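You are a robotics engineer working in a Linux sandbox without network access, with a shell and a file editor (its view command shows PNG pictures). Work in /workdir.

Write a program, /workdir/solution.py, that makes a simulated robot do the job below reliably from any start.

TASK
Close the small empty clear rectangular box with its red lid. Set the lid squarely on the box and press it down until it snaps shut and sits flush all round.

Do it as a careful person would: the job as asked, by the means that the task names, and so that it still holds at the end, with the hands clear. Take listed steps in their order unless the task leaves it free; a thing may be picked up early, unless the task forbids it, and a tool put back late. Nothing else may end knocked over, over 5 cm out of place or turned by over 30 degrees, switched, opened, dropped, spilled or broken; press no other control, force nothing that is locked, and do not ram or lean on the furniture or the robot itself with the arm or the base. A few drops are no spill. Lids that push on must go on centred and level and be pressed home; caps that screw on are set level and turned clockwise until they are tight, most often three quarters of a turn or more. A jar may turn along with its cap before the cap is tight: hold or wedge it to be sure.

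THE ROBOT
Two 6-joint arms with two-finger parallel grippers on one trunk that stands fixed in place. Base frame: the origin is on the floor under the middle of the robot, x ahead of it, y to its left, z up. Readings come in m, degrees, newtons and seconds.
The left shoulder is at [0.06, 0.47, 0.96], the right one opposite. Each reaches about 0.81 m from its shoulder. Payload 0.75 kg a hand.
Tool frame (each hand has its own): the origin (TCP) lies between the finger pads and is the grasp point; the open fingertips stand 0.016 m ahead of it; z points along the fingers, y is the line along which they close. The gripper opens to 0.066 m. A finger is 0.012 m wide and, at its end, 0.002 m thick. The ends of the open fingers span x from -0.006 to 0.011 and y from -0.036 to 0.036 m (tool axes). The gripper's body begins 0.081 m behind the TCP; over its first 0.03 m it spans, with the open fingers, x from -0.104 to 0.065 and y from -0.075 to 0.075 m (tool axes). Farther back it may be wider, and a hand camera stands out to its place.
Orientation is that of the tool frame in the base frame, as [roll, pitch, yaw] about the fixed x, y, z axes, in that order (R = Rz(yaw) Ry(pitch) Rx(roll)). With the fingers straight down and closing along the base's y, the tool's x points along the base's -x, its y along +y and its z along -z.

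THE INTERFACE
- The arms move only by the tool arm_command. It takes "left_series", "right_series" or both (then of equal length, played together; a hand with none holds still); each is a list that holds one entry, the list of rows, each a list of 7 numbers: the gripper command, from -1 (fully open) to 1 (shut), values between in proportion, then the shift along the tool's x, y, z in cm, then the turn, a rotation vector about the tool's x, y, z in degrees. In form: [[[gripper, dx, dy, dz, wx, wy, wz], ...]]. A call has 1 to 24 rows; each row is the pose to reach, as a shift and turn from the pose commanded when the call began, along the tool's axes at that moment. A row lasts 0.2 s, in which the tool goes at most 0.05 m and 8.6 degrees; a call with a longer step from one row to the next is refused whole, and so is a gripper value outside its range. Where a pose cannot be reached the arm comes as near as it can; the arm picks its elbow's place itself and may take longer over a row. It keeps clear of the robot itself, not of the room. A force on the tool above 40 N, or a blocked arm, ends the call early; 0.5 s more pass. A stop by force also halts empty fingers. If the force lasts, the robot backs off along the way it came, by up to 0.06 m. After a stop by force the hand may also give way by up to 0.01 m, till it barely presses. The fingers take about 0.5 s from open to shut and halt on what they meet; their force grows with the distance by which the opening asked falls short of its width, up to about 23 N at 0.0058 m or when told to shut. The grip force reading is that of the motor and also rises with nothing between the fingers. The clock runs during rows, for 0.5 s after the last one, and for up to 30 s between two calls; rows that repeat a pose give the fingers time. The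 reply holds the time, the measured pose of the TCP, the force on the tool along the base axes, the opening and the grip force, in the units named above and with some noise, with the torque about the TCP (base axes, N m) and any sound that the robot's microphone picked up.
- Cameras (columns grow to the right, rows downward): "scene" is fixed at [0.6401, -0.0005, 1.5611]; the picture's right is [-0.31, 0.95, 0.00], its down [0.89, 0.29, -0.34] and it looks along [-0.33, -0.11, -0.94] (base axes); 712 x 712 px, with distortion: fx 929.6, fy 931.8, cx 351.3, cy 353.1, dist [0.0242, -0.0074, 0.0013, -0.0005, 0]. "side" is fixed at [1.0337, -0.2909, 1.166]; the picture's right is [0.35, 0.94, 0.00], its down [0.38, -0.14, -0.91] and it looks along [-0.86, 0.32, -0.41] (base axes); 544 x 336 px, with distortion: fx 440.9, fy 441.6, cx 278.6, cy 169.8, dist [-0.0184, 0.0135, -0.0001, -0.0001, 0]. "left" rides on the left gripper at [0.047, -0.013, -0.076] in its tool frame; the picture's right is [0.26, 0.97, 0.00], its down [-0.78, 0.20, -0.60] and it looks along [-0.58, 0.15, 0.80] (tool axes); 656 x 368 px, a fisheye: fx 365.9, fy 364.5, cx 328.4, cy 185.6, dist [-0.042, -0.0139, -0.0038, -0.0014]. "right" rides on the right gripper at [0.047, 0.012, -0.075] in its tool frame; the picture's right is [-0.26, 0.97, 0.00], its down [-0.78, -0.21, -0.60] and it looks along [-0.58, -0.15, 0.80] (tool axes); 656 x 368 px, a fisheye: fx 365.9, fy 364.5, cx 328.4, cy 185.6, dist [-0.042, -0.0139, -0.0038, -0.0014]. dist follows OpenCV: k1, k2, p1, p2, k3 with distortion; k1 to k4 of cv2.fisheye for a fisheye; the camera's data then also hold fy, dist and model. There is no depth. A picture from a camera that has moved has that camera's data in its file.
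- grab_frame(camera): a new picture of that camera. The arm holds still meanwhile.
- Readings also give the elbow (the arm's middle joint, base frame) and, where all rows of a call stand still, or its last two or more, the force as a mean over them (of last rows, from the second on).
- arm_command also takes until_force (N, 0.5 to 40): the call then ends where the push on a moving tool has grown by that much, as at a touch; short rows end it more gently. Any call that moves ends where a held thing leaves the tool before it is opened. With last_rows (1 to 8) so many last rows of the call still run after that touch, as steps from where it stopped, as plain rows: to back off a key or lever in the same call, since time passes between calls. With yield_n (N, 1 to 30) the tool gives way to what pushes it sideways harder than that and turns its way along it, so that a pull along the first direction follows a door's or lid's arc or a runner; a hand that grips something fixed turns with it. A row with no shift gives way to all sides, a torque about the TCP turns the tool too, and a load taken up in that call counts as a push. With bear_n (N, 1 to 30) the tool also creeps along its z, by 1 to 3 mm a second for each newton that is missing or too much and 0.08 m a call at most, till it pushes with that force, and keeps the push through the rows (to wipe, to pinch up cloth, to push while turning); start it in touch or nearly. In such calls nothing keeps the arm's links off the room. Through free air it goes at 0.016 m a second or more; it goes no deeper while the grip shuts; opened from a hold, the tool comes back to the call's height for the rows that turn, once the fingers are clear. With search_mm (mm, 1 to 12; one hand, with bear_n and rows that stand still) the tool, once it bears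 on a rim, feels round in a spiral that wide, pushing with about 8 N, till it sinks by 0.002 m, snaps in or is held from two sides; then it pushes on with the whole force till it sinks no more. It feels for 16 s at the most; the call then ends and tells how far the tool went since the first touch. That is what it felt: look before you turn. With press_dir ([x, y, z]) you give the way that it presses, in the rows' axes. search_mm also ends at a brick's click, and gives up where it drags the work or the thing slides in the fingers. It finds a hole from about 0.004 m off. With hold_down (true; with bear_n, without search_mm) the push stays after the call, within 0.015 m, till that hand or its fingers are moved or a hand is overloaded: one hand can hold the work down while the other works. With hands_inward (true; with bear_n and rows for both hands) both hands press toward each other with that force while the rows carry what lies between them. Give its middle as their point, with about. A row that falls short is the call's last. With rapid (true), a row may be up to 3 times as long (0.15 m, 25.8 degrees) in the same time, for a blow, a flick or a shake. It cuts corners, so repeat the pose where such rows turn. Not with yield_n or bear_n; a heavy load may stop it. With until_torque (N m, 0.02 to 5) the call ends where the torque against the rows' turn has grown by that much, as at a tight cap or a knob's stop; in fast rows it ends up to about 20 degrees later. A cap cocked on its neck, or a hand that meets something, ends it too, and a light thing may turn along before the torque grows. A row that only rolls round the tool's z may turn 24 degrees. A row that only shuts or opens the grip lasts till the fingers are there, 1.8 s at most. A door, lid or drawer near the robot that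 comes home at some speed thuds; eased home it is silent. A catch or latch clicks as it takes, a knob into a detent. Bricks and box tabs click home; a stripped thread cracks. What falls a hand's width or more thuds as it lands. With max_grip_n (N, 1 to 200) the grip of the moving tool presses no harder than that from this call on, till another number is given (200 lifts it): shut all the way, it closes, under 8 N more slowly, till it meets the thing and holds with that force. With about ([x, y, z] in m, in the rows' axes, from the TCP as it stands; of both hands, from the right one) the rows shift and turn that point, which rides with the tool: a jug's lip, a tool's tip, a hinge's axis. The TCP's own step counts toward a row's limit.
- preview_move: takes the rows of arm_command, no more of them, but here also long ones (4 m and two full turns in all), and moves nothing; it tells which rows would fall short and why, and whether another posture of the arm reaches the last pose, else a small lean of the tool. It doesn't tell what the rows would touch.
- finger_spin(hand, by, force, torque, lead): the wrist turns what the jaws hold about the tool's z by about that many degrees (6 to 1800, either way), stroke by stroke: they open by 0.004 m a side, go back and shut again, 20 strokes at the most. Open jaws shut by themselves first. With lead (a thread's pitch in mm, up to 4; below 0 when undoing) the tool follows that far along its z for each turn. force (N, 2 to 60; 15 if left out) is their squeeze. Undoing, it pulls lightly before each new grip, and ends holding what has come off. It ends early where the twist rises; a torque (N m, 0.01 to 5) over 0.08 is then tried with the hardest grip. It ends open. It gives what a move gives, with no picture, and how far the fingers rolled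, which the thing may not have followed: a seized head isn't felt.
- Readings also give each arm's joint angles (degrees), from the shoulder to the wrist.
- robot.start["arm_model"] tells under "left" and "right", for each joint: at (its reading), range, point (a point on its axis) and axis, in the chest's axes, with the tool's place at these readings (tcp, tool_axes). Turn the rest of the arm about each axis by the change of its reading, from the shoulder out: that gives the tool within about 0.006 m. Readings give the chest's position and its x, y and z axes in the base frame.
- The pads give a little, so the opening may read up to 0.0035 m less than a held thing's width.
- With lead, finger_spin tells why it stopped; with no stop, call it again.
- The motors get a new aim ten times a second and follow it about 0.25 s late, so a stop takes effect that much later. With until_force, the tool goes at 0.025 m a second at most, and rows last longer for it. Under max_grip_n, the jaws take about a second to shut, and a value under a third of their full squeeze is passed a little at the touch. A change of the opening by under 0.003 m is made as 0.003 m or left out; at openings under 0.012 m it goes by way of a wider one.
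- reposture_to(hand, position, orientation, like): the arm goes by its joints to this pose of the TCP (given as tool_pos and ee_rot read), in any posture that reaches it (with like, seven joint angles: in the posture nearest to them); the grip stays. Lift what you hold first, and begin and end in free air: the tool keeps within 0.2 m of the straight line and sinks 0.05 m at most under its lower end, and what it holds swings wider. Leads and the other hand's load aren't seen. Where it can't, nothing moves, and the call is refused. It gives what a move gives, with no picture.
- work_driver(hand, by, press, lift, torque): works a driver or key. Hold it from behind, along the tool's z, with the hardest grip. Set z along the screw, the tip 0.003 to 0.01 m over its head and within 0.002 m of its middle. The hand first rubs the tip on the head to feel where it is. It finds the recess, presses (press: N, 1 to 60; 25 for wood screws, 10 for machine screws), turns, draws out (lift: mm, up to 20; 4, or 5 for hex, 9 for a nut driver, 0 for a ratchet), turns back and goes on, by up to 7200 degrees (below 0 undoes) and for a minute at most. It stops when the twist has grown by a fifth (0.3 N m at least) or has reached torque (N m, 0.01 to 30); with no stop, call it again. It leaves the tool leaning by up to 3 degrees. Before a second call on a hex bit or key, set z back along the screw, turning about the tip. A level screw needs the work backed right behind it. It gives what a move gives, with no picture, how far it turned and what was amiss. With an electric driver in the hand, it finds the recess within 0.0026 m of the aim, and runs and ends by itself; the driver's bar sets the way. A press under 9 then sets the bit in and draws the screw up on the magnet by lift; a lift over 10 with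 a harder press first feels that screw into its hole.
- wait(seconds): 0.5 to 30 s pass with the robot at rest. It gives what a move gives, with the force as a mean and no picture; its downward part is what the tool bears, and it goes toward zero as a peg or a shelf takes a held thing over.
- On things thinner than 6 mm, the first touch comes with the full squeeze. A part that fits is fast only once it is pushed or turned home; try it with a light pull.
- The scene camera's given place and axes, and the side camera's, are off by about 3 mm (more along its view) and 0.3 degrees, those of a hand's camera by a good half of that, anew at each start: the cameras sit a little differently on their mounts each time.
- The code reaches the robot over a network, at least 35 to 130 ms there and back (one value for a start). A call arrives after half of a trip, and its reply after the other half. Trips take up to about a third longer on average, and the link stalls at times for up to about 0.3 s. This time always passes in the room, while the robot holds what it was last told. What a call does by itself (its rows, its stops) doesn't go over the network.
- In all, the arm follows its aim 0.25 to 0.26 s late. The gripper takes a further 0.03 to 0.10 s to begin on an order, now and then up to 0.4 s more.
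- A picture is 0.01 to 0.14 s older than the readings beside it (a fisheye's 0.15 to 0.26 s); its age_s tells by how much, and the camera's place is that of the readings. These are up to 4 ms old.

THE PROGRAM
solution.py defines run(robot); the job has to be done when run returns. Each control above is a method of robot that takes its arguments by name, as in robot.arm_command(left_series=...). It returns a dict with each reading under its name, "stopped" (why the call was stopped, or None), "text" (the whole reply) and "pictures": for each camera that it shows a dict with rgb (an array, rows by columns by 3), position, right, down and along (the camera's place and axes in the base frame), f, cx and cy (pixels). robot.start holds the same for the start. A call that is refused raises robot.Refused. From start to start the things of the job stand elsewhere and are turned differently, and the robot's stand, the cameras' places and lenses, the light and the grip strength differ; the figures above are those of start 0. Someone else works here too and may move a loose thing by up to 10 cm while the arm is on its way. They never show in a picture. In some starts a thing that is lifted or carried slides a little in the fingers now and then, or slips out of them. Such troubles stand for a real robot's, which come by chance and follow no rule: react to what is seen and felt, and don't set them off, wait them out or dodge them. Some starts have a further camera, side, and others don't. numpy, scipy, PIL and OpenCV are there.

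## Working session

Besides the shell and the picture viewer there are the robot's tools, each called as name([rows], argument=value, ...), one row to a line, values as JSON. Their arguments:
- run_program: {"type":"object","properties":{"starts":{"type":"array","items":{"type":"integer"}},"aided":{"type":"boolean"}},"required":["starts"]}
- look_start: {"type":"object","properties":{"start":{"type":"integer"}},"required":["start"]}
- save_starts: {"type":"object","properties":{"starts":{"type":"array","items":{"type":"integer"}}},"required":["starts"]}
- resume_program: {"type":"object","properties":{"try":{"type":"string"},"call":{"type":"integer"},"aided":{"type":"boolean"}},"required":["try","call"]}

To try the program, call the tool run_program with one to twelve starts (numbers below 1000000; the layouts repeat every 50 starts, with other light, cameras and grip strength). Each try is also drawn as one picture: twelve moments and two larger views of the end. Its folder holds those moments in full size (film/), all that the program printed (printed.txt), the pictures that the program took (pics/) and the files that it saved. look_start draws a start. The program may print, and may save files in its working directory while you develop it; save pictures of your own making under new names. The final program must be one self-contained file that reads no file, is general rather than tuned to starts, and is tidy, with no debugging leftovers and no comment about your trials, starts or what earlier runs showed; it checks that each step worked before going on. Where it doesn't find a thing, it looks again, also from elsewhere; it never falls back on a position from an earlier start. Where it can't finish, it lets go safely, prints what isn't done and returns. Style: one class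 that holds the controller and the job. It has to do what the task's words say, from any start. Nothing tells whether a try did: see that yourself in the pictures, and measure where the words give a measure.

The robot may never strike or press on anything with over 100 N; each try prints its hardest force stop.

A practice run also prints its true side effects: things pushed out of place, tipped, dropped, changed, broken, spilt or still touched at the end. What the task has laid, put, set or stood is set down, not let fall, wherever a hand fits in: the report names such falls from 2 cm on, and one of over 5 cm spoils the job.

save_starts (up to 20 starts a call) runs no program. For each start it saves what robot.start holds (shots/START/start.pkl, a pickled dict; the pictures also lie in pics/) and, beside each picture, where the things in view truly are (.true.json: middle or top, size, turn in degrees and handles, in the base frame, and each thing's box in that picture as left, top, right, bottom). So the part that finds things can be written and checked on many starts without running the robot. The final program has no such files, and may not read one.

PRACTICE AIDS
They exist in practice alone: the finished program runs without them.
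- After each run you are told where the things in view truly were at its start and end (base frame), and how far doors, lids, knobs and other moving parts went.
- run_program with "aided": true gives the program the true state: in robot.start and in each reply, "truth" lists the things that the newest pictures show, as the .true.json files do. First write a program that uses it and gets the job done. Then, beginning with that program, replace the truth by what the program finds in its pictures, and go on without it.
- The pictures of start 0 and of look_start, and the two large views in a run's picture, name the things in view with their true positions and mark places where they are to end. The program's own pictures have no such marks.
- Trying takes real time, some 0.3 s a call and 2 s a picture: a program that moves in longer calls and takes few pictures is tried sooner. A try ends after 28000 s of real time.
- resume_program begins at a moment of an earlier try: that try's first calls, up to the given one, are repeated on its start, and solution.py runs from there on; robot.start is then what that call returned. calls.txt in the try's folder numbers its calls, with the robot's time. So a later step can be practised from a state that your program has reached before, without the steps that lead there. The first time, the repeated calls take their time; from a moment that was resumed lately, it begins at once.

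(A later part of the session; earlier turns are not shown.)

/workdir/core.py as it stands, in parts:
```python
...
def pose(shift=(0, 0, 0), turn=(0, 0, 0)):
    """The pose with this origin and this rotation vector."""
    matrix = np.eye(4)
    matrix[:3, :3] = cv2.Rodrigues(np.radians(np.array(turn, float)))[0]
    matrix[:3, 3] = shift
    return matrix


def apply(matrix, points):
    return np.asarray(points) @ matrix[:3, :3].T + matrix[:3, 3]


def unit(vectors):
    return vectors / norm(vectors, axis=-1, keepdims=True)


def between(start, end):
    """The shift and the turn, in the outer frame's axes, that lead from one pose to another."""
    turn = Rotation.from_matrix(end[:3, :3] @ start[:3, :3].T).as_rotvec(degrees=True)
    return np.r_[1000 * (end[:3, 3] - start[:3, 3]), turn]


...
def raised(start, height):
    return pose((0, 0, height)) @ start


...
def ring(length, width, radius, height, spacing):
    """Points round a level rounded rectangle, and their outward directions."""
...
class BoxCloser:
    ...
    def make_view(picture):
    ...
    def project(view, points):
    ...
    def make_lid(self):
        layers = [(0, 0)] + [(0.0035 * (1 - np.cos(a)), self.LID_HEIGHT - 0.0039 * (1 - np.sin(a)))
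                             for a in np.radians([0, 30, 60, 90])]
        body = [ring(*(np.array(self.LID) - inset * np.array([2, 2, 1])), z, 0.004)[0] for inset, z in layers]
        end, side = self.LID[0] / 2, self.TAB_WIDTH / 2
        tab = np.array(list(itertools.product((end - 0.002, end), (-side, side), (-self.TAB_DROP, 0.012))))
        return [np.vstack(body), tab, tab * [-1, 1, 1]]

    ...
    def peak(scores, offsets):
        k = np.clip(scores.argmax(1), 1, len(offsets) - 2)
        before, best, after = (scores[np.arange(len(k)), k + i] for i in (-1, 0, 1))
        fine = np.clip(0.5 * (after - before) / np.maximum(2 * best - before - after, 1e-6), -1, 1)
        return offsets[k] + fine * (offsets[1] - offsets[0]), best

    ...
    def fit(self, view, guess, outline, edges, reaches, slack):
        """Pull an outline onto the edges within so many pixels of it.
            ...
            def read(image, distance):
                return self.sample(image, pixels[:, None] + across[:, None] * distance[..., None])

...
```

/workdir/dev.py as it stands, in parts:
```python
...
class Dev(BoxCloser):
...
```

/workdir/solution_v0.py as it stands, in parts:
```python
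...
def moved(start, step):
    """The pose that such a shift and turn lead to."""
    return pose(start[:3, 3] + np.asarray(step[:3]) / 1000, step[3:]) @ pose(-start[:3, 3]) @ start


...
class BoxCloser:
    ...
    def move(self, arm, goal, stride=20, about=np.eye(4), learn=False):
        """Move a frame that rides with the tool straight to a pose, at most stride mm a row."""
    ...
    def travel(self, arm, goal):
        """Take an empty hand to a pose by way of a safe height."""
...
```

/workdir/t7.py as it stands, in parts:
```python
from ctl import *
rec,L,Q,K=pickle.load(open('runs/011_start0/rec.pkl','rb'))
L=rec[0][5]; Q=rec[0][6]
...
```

```bash
cd /workdir; python3 - <<'E'
import cv2,numpy as np
fs=['runs/013_start3/pics/054_left.png','runs/013_start3/pics/060_left.png','runs/013_start3/pics/063_left.png','runs/014_start2/pics/026_right.png','runs/014_start2/pics/035_right.png','runs/014_start2/pics/040_right.png']
o=[]
for f in fs:
    im=cv2.imread(f)[0:170,170:490]
    o.append(cv2.resize(im,None,fx=2.4,fy=2.4,interpolation=cv2.INTER_CUBIC))
cv2.imwrite('v/a.png',np.hstack([np.vstack(o[:3]),np.vstack(o[3:])]))
E
cat box.py | head -60
```

```text
from vis import *
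def ring(L,W,r,z,step):
    """points and outward normals round a rounded rectangle"""
    a,b=L/2-r,W/2-r; per=4*(a+b)+2*np.pi*r; n=4*int(round(per/step/4)); s=(np.arange(n//4)+0.5)*per/n
    t=np.clip((s-b)/r,0,np.pi/2); N=np.c_[np.cos(t),np.sin(t)]
    P=np.c_[a-np.maximum(s-b-r*np.pi/2,0),np.minimum(s,b)]+r*N
    f=lambda A:np.vstack([A,(A*[-1,1])[::-1],-A,(A*[1,-1])[::-1]])
    return np.c_[f(P),np.full(n,z)],np.c_[f(N),np.zeros(n)]
BX=dict(L=0.157,W=0.085,r=0.0235,z=0.0585,b=0.0025)
def search_box(c,table=0.72,res=0.002,top=3):
    prep(c); z=table+BX['z']
    X,Y=np.meshgrid(np.arange(0.1,0.85,res),np.arange(-0.5,0.55,res),indexing='ij')
    uv=proj(c,np.stack([X,Y,0*X+z],-1)); h,w=c['red'].shape
    seen=(uv[...,0]>1)&(uv[...,0]<w-2)&(uv[...,1]>1)&(uv[...,1]<h-2)
    I=sample(cv2.GaussianBlur(np.log(c['f32'][...,2]+20),(0,0),0.8),uv)
    I=np.ascontiguousarray(I); maps=[]
    sh=lambda d:cv2.warpAffine(I,np.float32([[1,0,-d[1]],[0,1,-d[0]]]),I.shape[::-1],borderMode=cv2.BORDER_REPLICATE)
    for k in range(24):
        n=np.array([np.cos(k*np.pi/12),np.sin(k*np.pi/12)])*0.005/res
        o=np.tanh((I-sh(n))/0.05); i=np.tanh((I-sh(-n))/0.05)
        maps.append(((0.35*o+0.15*i+0.5*np.minimum(o,i))*seen).astype(np.float32))
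    P,N=ring(BX['L'],BX['W'],BX['r'],0,0.007); m=int(0.09/res); H,W=I.shape
    best=np.full((H-2*m,W-2*m),-9,np.float32); arg=np.zeros_like(best)
    for yaw in np.arange(0,180,3):
        R=Rz(yaw); d=np.round((P@R.T)[:,:2]/res).astype(int); n=N@R.T
        ks=np.round(np.arctan2(n[:,1],n[:,0])*12/np.pi).astype(int)%24
        S=np.zeros_like(best)
        for (i,j),k in zip(d,ks): S+=maps[k][m+i:H-m+i,m+j:W-m+j]
        S/=len(P); arg[S>best]=yaw; best=np.maximum(best,S)
    out=[]
    for _ in range(top):
        i,j=np.unravel_index(best.argmax(),best.shape); out.append((best[i,j],X[i+m,j+m],Y[i+m,j+m],arg[i,j]))
        best[max(0,i-10):i+11,max(0,j-10):j+11]=-9
    return out
if __name__=='__main__':
    from t5 import things; import time
    for s in range(30):
        c=loadpic(f'shots/{s}/pics/000_scene.png'); t=things(s)['sample box']; t0=time.time(); o=search_box(c)
        print(s,np.round(c['position'],2),int(c['f']),c['rgb'].shape,np.round([x[0] for x in o],2),np.round((np.array(o[0][1:3])-t['centre'][:2])*1e3),(o[0][3]-t['yaw']+90)%180-90,round(time.time()-t0,2))
```

View /workdir/v/a.png

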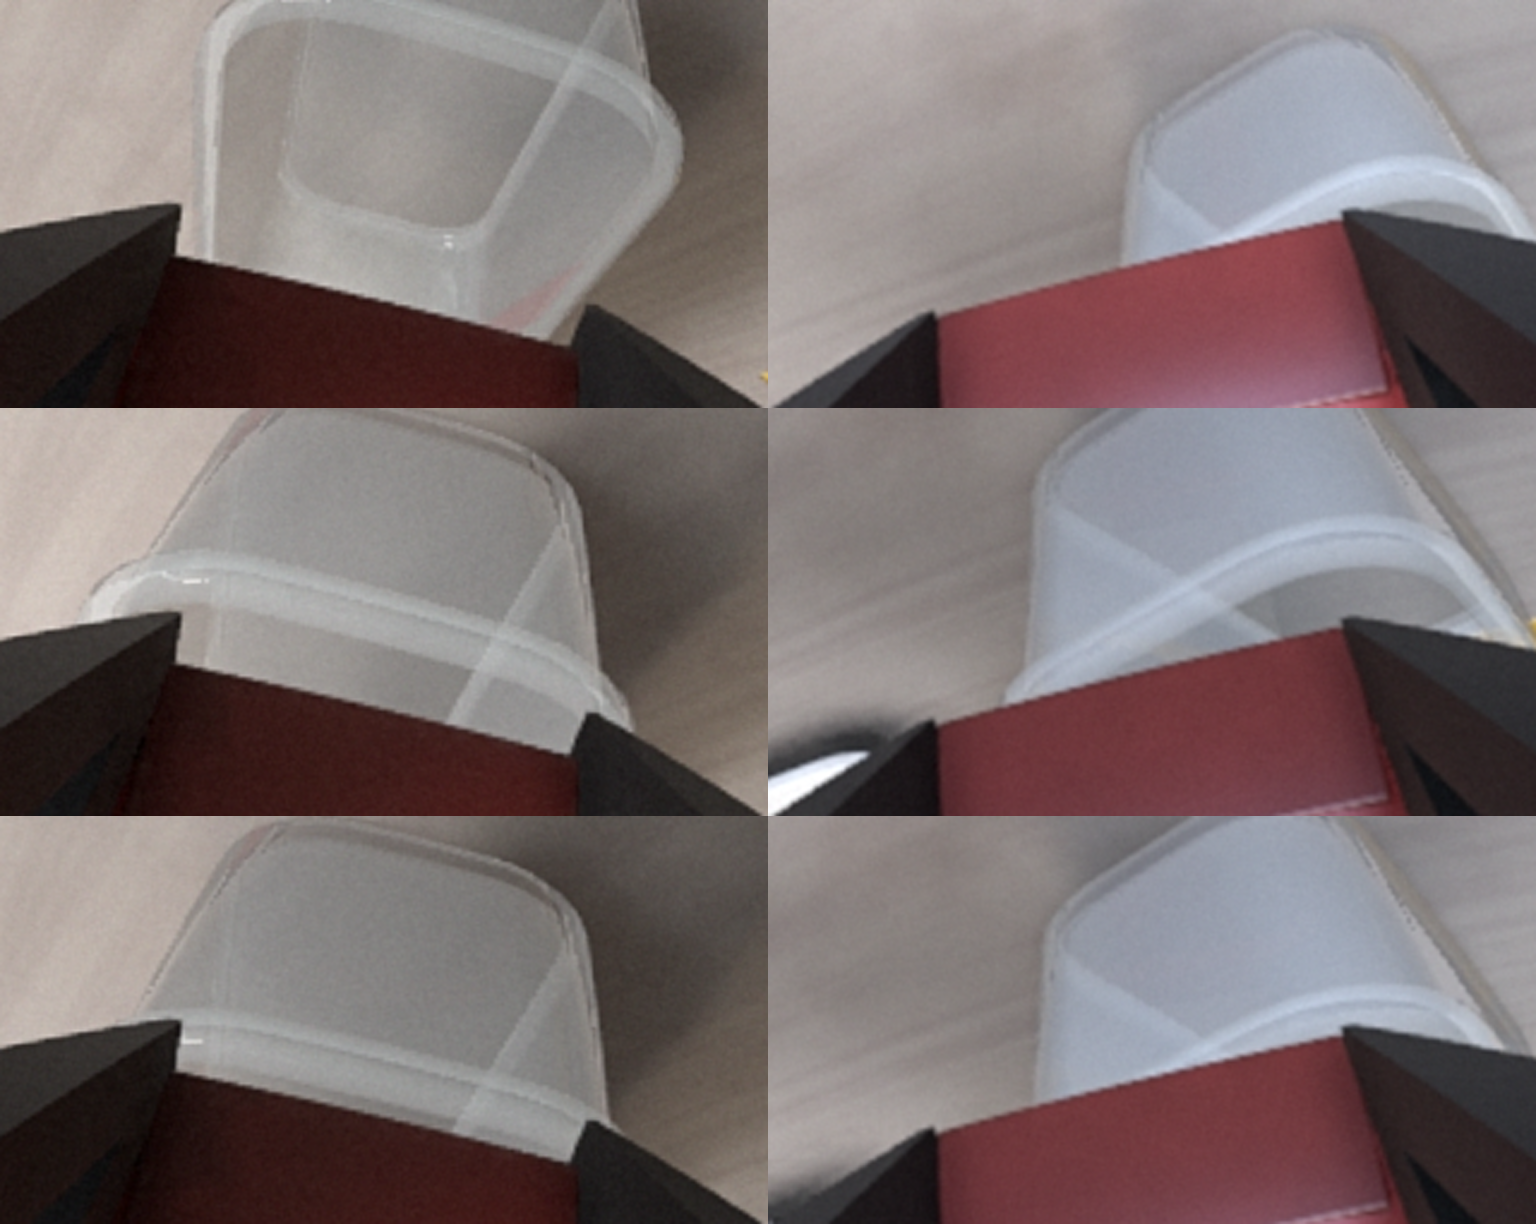

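```bash
cd /workdir; cat > rim.py <<'E'
from core import *
import pickle,json,glob,os
from PIL import Image
np.set_printoptions(precision=2,suppress=True,linewidth=200)
def load(f):
    p=json.load(open(f[:-4]+'.json')); p['rgb']=np.array(Image.open(f).convert('RGB')); return p
def recs(run):
    rec=pickle.load(open(run+'/rec.pkl','rb')); fs=sorted(f for f in glob.glob(run+'/pics/*.png') if not os.path.basename(f).startswith('000'))
    assert len(fs)==len(rec),(len(fs),len(rec))
    for r,f in zip(rec,fs): r['file']=f
    return rec
def view_of(r):
    v=BoxCloser.make_view(load(r['file'])); v.pose=r['pose']; return v
def blank():
    b=BoxCloser.__new__(BoxCloser); b.lid_parts=b.make_lid(); return b
if __name__=='__main__':
    b=blank(); rec=recs('runs/013_start3'); o=[]
    for r in rec:
        if r['n'] in (43,48,51):
            v=view_of(r); box=r['box']
            if r['n']==43: box=raised(box,-0.022)@pose((0,0,0))
            def outline(eye):
                P,out=ring(*b.RIM,0.0045,0.002); N=unit(np.cross(np.cross([0,0,1],out),P-eye)); outline.N=N; return P,N
            def edges(view,read,offsets,scale):
                half=(2.5+2.5*abs(outline.N[:,2]))[:,None]*scale[:,None]
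                ims=[(read(view.blue,offsets+s*(half-1.5)),read(view.blue,offsets+s*(half+1.5))) for s in (1,-1)]
                falls=[a-c for a,c in ims]
                off,best=b.peak(np.sqrt(np.prod(np.clip(falls,0,0.3)+0.01,0)),offsets)
                return off,best>0.03
            f=b.fit(v,box,outline,edges,(30,20,12,8,5,3),(10,3))
            print(r['n'],between(box,f.pose),f.share)
            im=cv2.resize(np.clip(v.rgb[0:170,170:490,::-1],0,255).astype(np.uint8),None,fx=3,fy=3,interpolation=cv2.INTER_CUBIC)
            P,N=outline(apply(inv(f.pose),v.pose[:3,3]))
            for s in (1,-1):
                for p in b.project(v,apply(f.pose,P+s*N*(0.0025+0.0025*abs(N[:,2:])))):
                    cv2.circle(im,tuple(np.round((p-[170,0]+0.5)*3-0.5).astype(int)),1,(0,0,255),-1)
            o.append(im)
    cv2.imwrite('v/a.png',np.vstack(o))
E
python3 rim.py
```

```text
43 [ 3.7   5.94 12.62 -4.52 -6.47 -0.93] 0.38181818181818183
48 [-3.43 -0.94  5.74 -1.25  2.37 -7.45] 0.38636363636363635
51 [-10.16   2.83   1.92   2.3    5.79  -1.86] 0.41818181818181815
```

View /workdir/v/a.png

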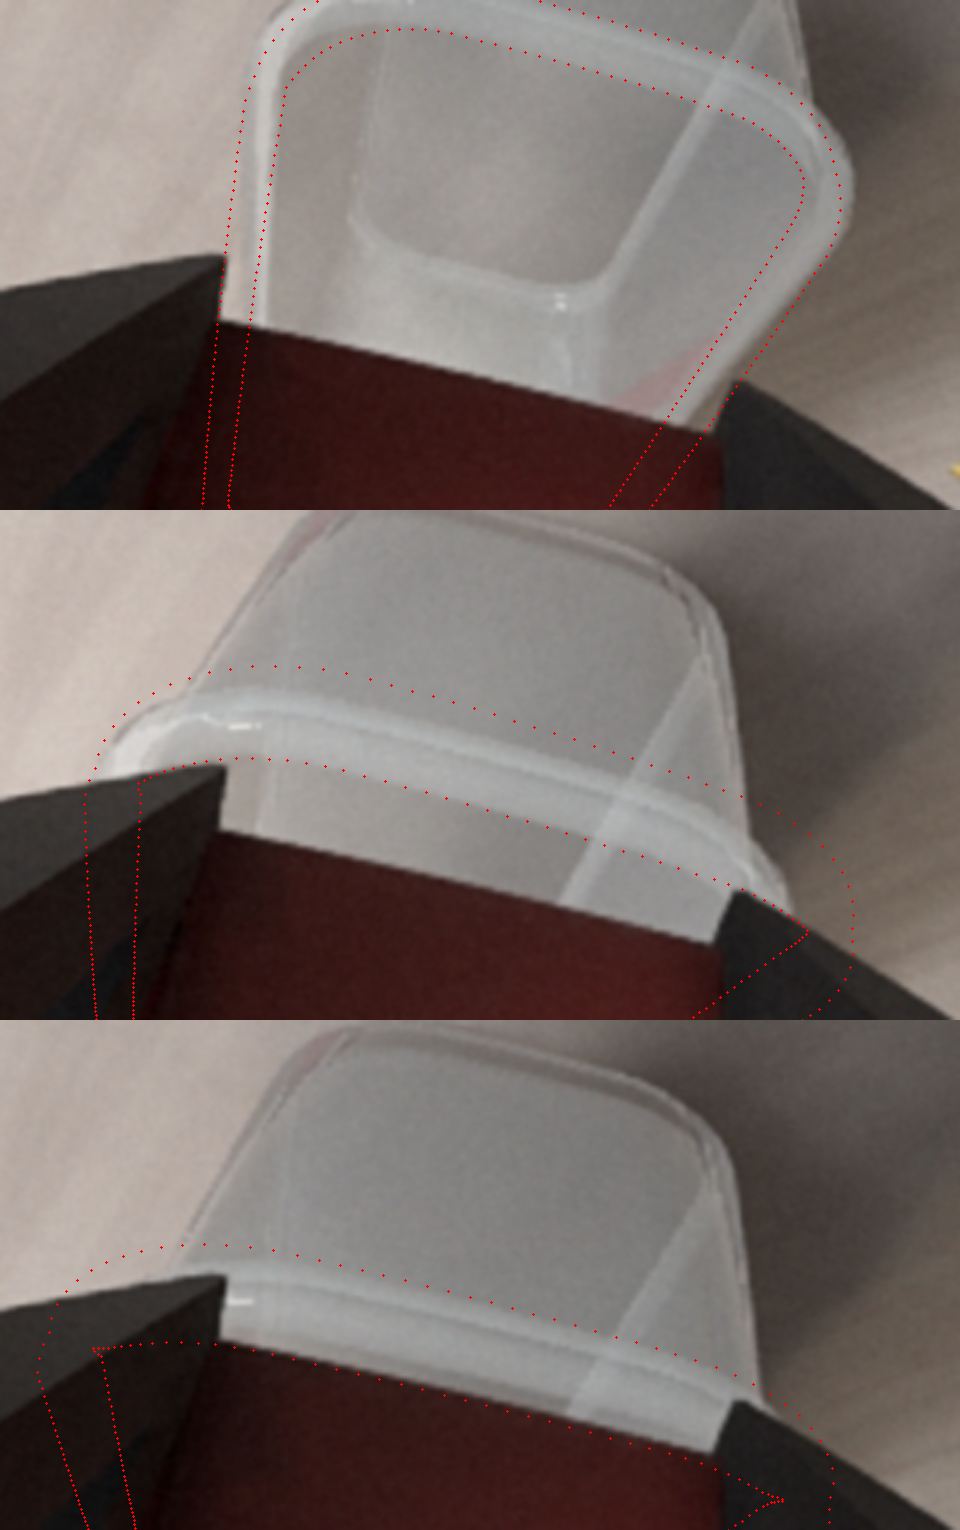

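```bash
cd /workdir; cp solution.py solution_v0.py; cat > solution.py <<'E'
import sys; sys.path.insert(0,'/workdir')
from dev import *
def run(robot):
    d=Dev(robot); d.table=0.7149
    d.lid=pose((0.3975,0.0352,0.7663),(0,0,157.4))
    arm=d.arms[1]; arm.grip=d.SHUT
    first=True
    for x,y in ((0.055,0),(-0.055,0),(0,0)):
        reach=d.lid[:3,3]-arm.points[1]
        turn=pose(turn=(0,0,np.degrees(np.arctan2(reach[1],reach[0]))))@pose(turn=(0,-20,0))@d.DOWN
        tool=pose(apply(d.lid,(x,y,d.LID_FLOOR)))@turn@pose(-d.TIP_REAR)
        print('PRESS',x,y)
        if first: d.travel(arm,raised(tool,0.04))
        first=False
        d.move(arm,raised(tool,0.02),8); d.move(arm,raised(tool,0.005),8)
        shift=np.zeros(6); d.snapped=False
        for depth in np.arange(0,0.06,0.004):
            d.move(arm,moved(raised(tool,-depth),shift),20)
            e=between(d.tool(arm),tool); shift[:2]+=e[:2]
            if d.reading['left_wrist_force'][2]>30: break
        print([t for t in d.robot.truth if t['name'] in ('lid','sample box')])
        d.move(arm,raised(tool,0.03),8)
    print('\n'*3000)
E
```

```text
(no output)
```

resume_program(try="013_start3", call=62, aided=true)

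```text
start 3: the program ran to its end; ended at 170 s after 36 calls; force stops 0; side effects: none; picture: runs/015_start3/film.png
truly, at the start (base frame, m): sample box middle [0.397, 0.04, 0.75], turned -22.0 degrees; storage box middle [0.493, 0.416, 0.788], turned -129.0 degrees; lid middle [0.53, -0.177, 0.738], turned -135.0 degrees; kitchen scale middle [0.75, 0.021, 0.729], turned -45.0 degrees
truly, at the end (base frame, m): sample box middle [0.395, 0.023, 0.75], turned -23.0 degrees; lid middle [0.395, 0.023, 0.779], turned -23.0 degrees; kitchen scale tare button middle [0.728, -0.078, 0.739], slid to -0.0 (shut 0.0, open 0.002); kitchen scale middle [0.75, 0.021, 0.729], turned -45.0 degrees; storage box middle [0.493, 0.416, 0.788], turned -129.0 degrees
truly, parts that move: black cord lock plunger slides from 0 (shut) to 3 (open) mm: -0 at the start, -0 to -0 on the way, -0 at the end; kitchen scale tare button slides from 0 (shut) to 2 (open) mm: -0 at the start, -0 to -0 on the way, -0 at the end
```

```bash
cd /workdir; grep -v '^$' runs/015_start3/printed.txt | sed -e 's/lag \[[^]]*\]//' -e 's/q \[[^]]*\]//' | cut -c1-420
```

```text
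PRESS 0.055 0
    1 l err [-1.7  2.9 -3.4  1.   0.   0.3]  F [-9.4, 13.7, -1.3] gap 0.0   box [0.397, 0.04, 0.75] -23.0 t0 lid [0.397, 0.04, 0.781] -23.0 t0
    2 l err [-0.3  1.6 -1.8  1.  -0.3  0.1]  F [2.2, -4.4, 6.4] gap 0.0   box [0.397, 0.04, 0.75] -23.0 t0 lid [0.397, 0.04, 0.781] -23.0 t0
    3 l err [ 0.1  3.6 -2.   1.1 -0.6  0.3]  F [2.0, -3.1, 6.0] gap 0.0   box [0.397, 0.04, 0.75] -23.0 t0 lid [0.397, 0.04, 0.781] -23.0 t0
    4 l err [ 1.3  3.2  2.6  0.3 -0.7  0.1]  F [-2.1, 0.5, 12.9] gap 0.0   box [0.398, 0.038, 0.75] -22.0 t0 lid [0.398, 0.038, 0.781] -22.0 t1
    5 l err [ 2.9  2.3  7.4  0.  -0.8  0.5]  F [-9.4, 13.7, 16.4] gap 0.0   box [0.399, 0.037, 0.75] -22.0 t0 lid [0.4, 0.037, 0.78] -22.0 t1
    6 l err [ 7.   1.8 11.6 -0.5 -1.5  0.5]  F [-7.8, 16.2, 17.0] gap 0.0   box [0.4, 0.035, 0.75] -21.0 t0 lid [0.401, 0.035, 0.78] -21.0 t1
    7 l err [11.2  0.9 15.4 -0.7 -2.2  0.5]  F [6.5, -1.0, 24.9] gap 0.0   box [0.401, 0.034, 0.75] -21.0 t0 lid [0.401, 0.034, 0.78] -21.0 t1
    8 l err [15.3 -0.1 19.5 -1.3 -2.8  0.3]  F [9.3, -4.3, 24.9] gap 0.0   box [0.401, 0.034, 0.75] -21.0 t0 lid [0.401, 0.034, 0.78] -21.0 t1
    9 l err [18.5 -1.2 23.  -1.5 -2.9  0.4]  F [9.2, -3.5, 25.8] gap 0.0   box [0.4, 0.034, 0.751] -21.0 t0 lid [0.4, 0.033, 0.781] -21.0 t1
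   !! 10 heard: snap
    10 l err [21.5 -2.3 26.6 -2.1 -3.5  0.6]  F [9.9, 1.9, 29.2] gap 0.0   box [0.4, 0.033, 0.751] -21.0 t0 lid [0.4, 0.033, 0.78] -21.0 t1
    11 l err [24.5 -3.1 30.7 -2.4 -3.8  0.6]  F [11.9, -3.8, 32.5] gap 0.0   box [0.4, 0.033, 0.751] -21.0 t0 lid [0.4, 0.033, 0.78] -21.0 t1
[{'name': 'sample box', 'centre': [0.4, 0.033, 0.751], 'size': [0.162, 0.09, 0.061], 'yaw': -21.0, 'tilt': 0, 'foot_top_z': [0.72, 0.781]}, {'name': 'lid', 'centre': [0.4, 0.033, 0.78], 'size': [0.17, 0.098, 0.017], 'yaw': -21.0, 'tilt': 1, 'foot_top_z': [0.77, 0.79]}]
    12 l err [-1.6  4.5 -2.6  0.9 -0.3  0.2]  F [-2.3, 1.6, -8.4] gap 0.0   box [0.397, 0.035, 0.75] -22.0 t0 lid [0.397, 0.035, 0.779] -22.0 t0
PRESS -0.055 0
    13 l err [-0.8  4.4 -5.9  0.8 -0.   0.3]  F [-16.5, 17.9, 2.0] gap 0.0   box [0.397, 0.035, 0.75] -22.0 t0 lid [0.397, 0.035, 0.779] -22.0 t0
    14 l err [ 1.6  3.1  3.   0.5 -0.5  0.1]  F [-13.2, 16.3, 10.1] gap 0.0   box [0.398, 0.034, 0.751] -22.0 t0 lid [0.399, 0.034, 0.78] -22.0 t0
    15 l err [ 2.9  1.9  8.   0.3 -0.9  0.3]  F [-13.2, 15.9, 13.0] gap 0.0   box [0.4, 0.033, 0.751] -23.0 t0 lid [0.4, 0.033, 0.78] -23.0 t0
    16 l err [ 7.1  2.  11.9 -0.2 -1.5  0.4]  F [-2.2, 5.9, 15.5] gap 0.0   box [0.401, 0.031, 0.751] -23.0 t0 lid [0.401, 0.031, 0.78] -23.0 t0
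    17 l err [11.3  2.3 15.8 -0.5 -2.3  0.3]  F [-0.4, 4.7, 17.0] gap 0.0   box [0.401, 0.031, 0.751] -23.0 t0 lid [0.401, 0.031, 0.78] -23.0 t0
    18 l err [15.3  2.7 19.7 -0.7 -2.7  0.6]  F [9.8, -4.4, 20.0] gap 0.0   box [0.401, 0.031, 0.751] -23.0 t0 lid [0.401, 0.031, 0.78] -23.0 t0
    19 l err [19.2  3.1 23.6 -0.9 -3.2  0.7]  F [9.8, -3.9, 21.9] gap 0.0   box [0.401, 0.031, 0.751] -23.0 t0 lid [0.401, 0.031, 0.78] -23.0 t0
    20 l err [22.5  3.7 27.7 -1.2 -3.7  0.8]  F [9.2, -0.7, 23.0] gap 0.0   box [0.401, 0.03, 0.75] -23.0 t0 lid [0.401, 0.03, 0.779] -23.0 t0
    21 l err [25.7  3.9 31.6 -1.4 -4.   0.7]  F [13.1, -4.8, 25.4] gap 0.0   box [0.401, 0.03, 0.75] -23.0 t0 lid [0.401, 0.03, 0.78] -23.0 t0
    22 l err [28.4  4.  35.5 -1.7 -4.6  0.9]  F [15.4, -4.8, 27.8] gap 0.0   box [0.4, 0.03, 0.75] -23.0 t0 lid [0.4, 0.03, 0.779] -23.0 t0
    23 l err [31.5  3.6 39.3 -2.2 -4.9  0.9]  F [9.0, 1.9, 30.4] gap 0.0   box [0.4, 0.029, 0.751] -23.0 t0 lid [0.401, 0.029, 0.78] -23.0 t0
[{'name': 'sample box', 'centre': [0.4, 0.029, 0.751], 'size': [0.162, 0.09, 0.061], 'yaw': -23.0, 'tilt': 0, 'foot_top_z': [0.72, 0.781]}, {'name': 'lid', 'centre': [0.401, 0.029, 0.78], 'size': [0.17, 0.098, 0.017], 'yaw': -23.0, 'tilt': 0, 'foot_top_z': [0.771, 0.789]}]
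    24 l err [-1.4  4.8 -7.   1.  -0.   0.4]  F [-16.1, 17.0, 1.4] gap 0.0   box [0.399, 0.03, 0.75] -23.0 t0 lid [0.399, 0.03, 0.779] -23.0 t0
PRESS 0 0
    25 l err [-0.7  3.3 -3.4  0.9 -0.3  0.2]  F [13.4, -15.9, -6.2] gap 0.0   box [0.399, 0.03, 0.75] -23.0 t0 lid [0.399, 0.03, 0.779] -23.0 t0
    26 l err [ 1.3  2.6  2.8  0.7 -0.6  0.4]  F [-10.0, 11.6, 9.2] gap 0.0   box [0.399, 0.03, 0.75] -23.0 t0 lid [0.399, 0.03, 0.779] -23.0 t0
    27 l err [ 3.   1.   7.8  0.1 -1.   0.5]  F [-9.3, 10.8, 12.1] gap 0.0   box [0.401, 0.028, 0.75] -23.0 t0 lid [0.401, 0.028, 0.779] -23.0 t0
    28 l err [ 7.   0.6 11.5 -0.5 -1.6  0.4]  F [6.5, -5.3, 19.6] gap 0.0   box [0.402, 0.026, 0.75] -23.0 t0 lid [0.402, 0.026, 0.779] -23.0 t0
    29 l err [11.   0.3 15.5 -0.7 -2.1  0.2]  F [6.6, -3.1, 21.8] gap 0.0   box [0.402, 0.026, 0.75] -23.0 t0 lid [0.402, 0.026, 0.779] -23.0 t0
    30 l err [14.9  0.2 19.4 -1.  -2.8  0.3]  F [9.9, -4.7, 22.0] gap 0.0   box [0.402, 0.026, 0.75] -23.0 t0 lid [0.402, 0.026, 0.779] -23.0 t0
    31 l err [18.8  0.7 23.7 -1.5 -3.1  0.4]  F [9.3, -2.3, 24.3] gap 0.0   box [0.402, 0.026, 0.75] -23.0 t0 lid [0.402, 0.026, 0.779] -23.0 t0
    32 l err [22.7  1.  27.6 -1.6 -3.5  0.6]  F [11.6, -3.0, 26.5] gap 0.0   box [0.402, 0.026, 0.75] -23.0 t0 lid [0.402, 0.026, 0.779] -23.0 t0
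    33 l err [26.5  1.6 31.6 -2.  -4.   0.8]  F [12.8, -0.2, 28.4] gap 0.0   box [0.402, 0.026, 0.75] -23.0 t0 lid [0.402, 0.026, 0.779] -23.0 t0
    34 l err [25.3 -2.7 35.5 -2.7 -4.1  0.7]  F [11.3, -2.7, 30.0] gap 0.0   box [0.396, 0.021, 0.75] -23.0 t0 lid [0.396, 0.021, 0.779] -23.0 t0
    35 l err [24.3 -6.8 39.4 -3.2 -4.5  0.6]  F [9.4, -2.4, 33.3] gap 0.0   box [0.396, 0.021, 0.75] -23.0 t0 lid [0.396, 0.021, 0.779] -23.0 t0
[{'name': 'sample box', 'centre': [0.396, 0.021, 0.75], 'size': [0.162, 0.09, 0.061], 'yaw': -23.0, 'tilt': 0, 'foot_top_z': [0.72, 0.781]}, {'name': 'lid', 'centre': [0.396, 0.021, 0.779], 'size': [0.17, 0.098, 0.017], 'yaw': -23.0, 'tilt': 0, 'foot_top_z': [0.771, 0.788]}]
    36 l err [-1.1  3.2 -2.9  0.8  0.1  0.3]  F [-2.7, 2.2, -7.5] gap 0.0   box [0.395, 0.023, 0.75] -23.0 t0 lid [0.395, 0.023, 0.779] -23.0 t0
```

```bash
cd /workdir; cat > t20.py <<'E'
from rim import *
b=blank(); rec=recs('runs/013_start3'); o=[]
for r in rec:
    if r['n'] in (43,48):
        v=view_of(r); box=r['box']; lid=r['held']['left']
        if (inv(lid)@box)[0,0]<0: box=box@b.ABOUT_FACE
        if r['n']==43: box=moved(box,[3.7,5.94,-9.4,-4.5,-6.5,-0.9])
        yy,xx=np.mgrid[:368,:656]
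        def outline(eye):
            P,out=ring(*b.RIM,0.0055,0.002); N=unit(np.cross(np.cross([0,0,1],out),P-eye))
            px=b.project(v,apply(box,P)); k=(px[:,1]<78+(px[:,0]-245)*0.245)&(px[:,1]>8)
            P,N=P[k],N[k]; outline.N=N; return P,N
        def edges(view,read,offsets,scale):
            half=(2.5+1.0*abs(outline.N[:,2]))[:,None]*scale[:,None]
            falls=[read(view.blue,offsets+s*(half-1.5))-read(view.blue,offsets+s*(half+1.5)) for s in (1,-1)]
            off,best=b.peak(np.sqrt(np.prod(np.clip(falls,0,0.1)+0.01,0)),offsets)
            return off,best>0.03
        f=b.fit(v,box,outline,edges,(20,12,8,5,3,3),(10,3))
        print(r['n'],between(box,f.pose),f.share,between(f.pose,lid))
        im=cv2.resize(np.clip((v.rgb[0:150,170:490,::-1]-70)*2,0,255).astype(np.uint8),None,fx=4,fy=4,interpolation=cv2.INTER_CUBIC)
        P,N=outline(apply(inv(f.pose),v.pose[:3,3]))
        for s in (1,-1):
            for p in b.project(v,apply(f.pose,P+s*N*(0.0025+0.001*abs(N[:,2:])))):
                cv2.circle(im,tuple(np.round((p-[170,0]+0.5)*4-0.5).astype(int)),1,(0,0,255),-1)
        o.append(im)
cv2.imwrite('v/a.png',np.vstack(o))
E
python3 t20.py
```

```text
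43 [ -3.6    2.77 -13.1    7.94  10.39   1.45] 0.8285714285714286 [-0.44 -8.96 80.27 -3.87 -4.01 -0.54]
48 [ 9.57 -4.36 -0.28  0.17 -1.14 -1.28] 0.8444444444444444 [-9.86  4.45 39.14 -0.19  1.36  1.08]
```

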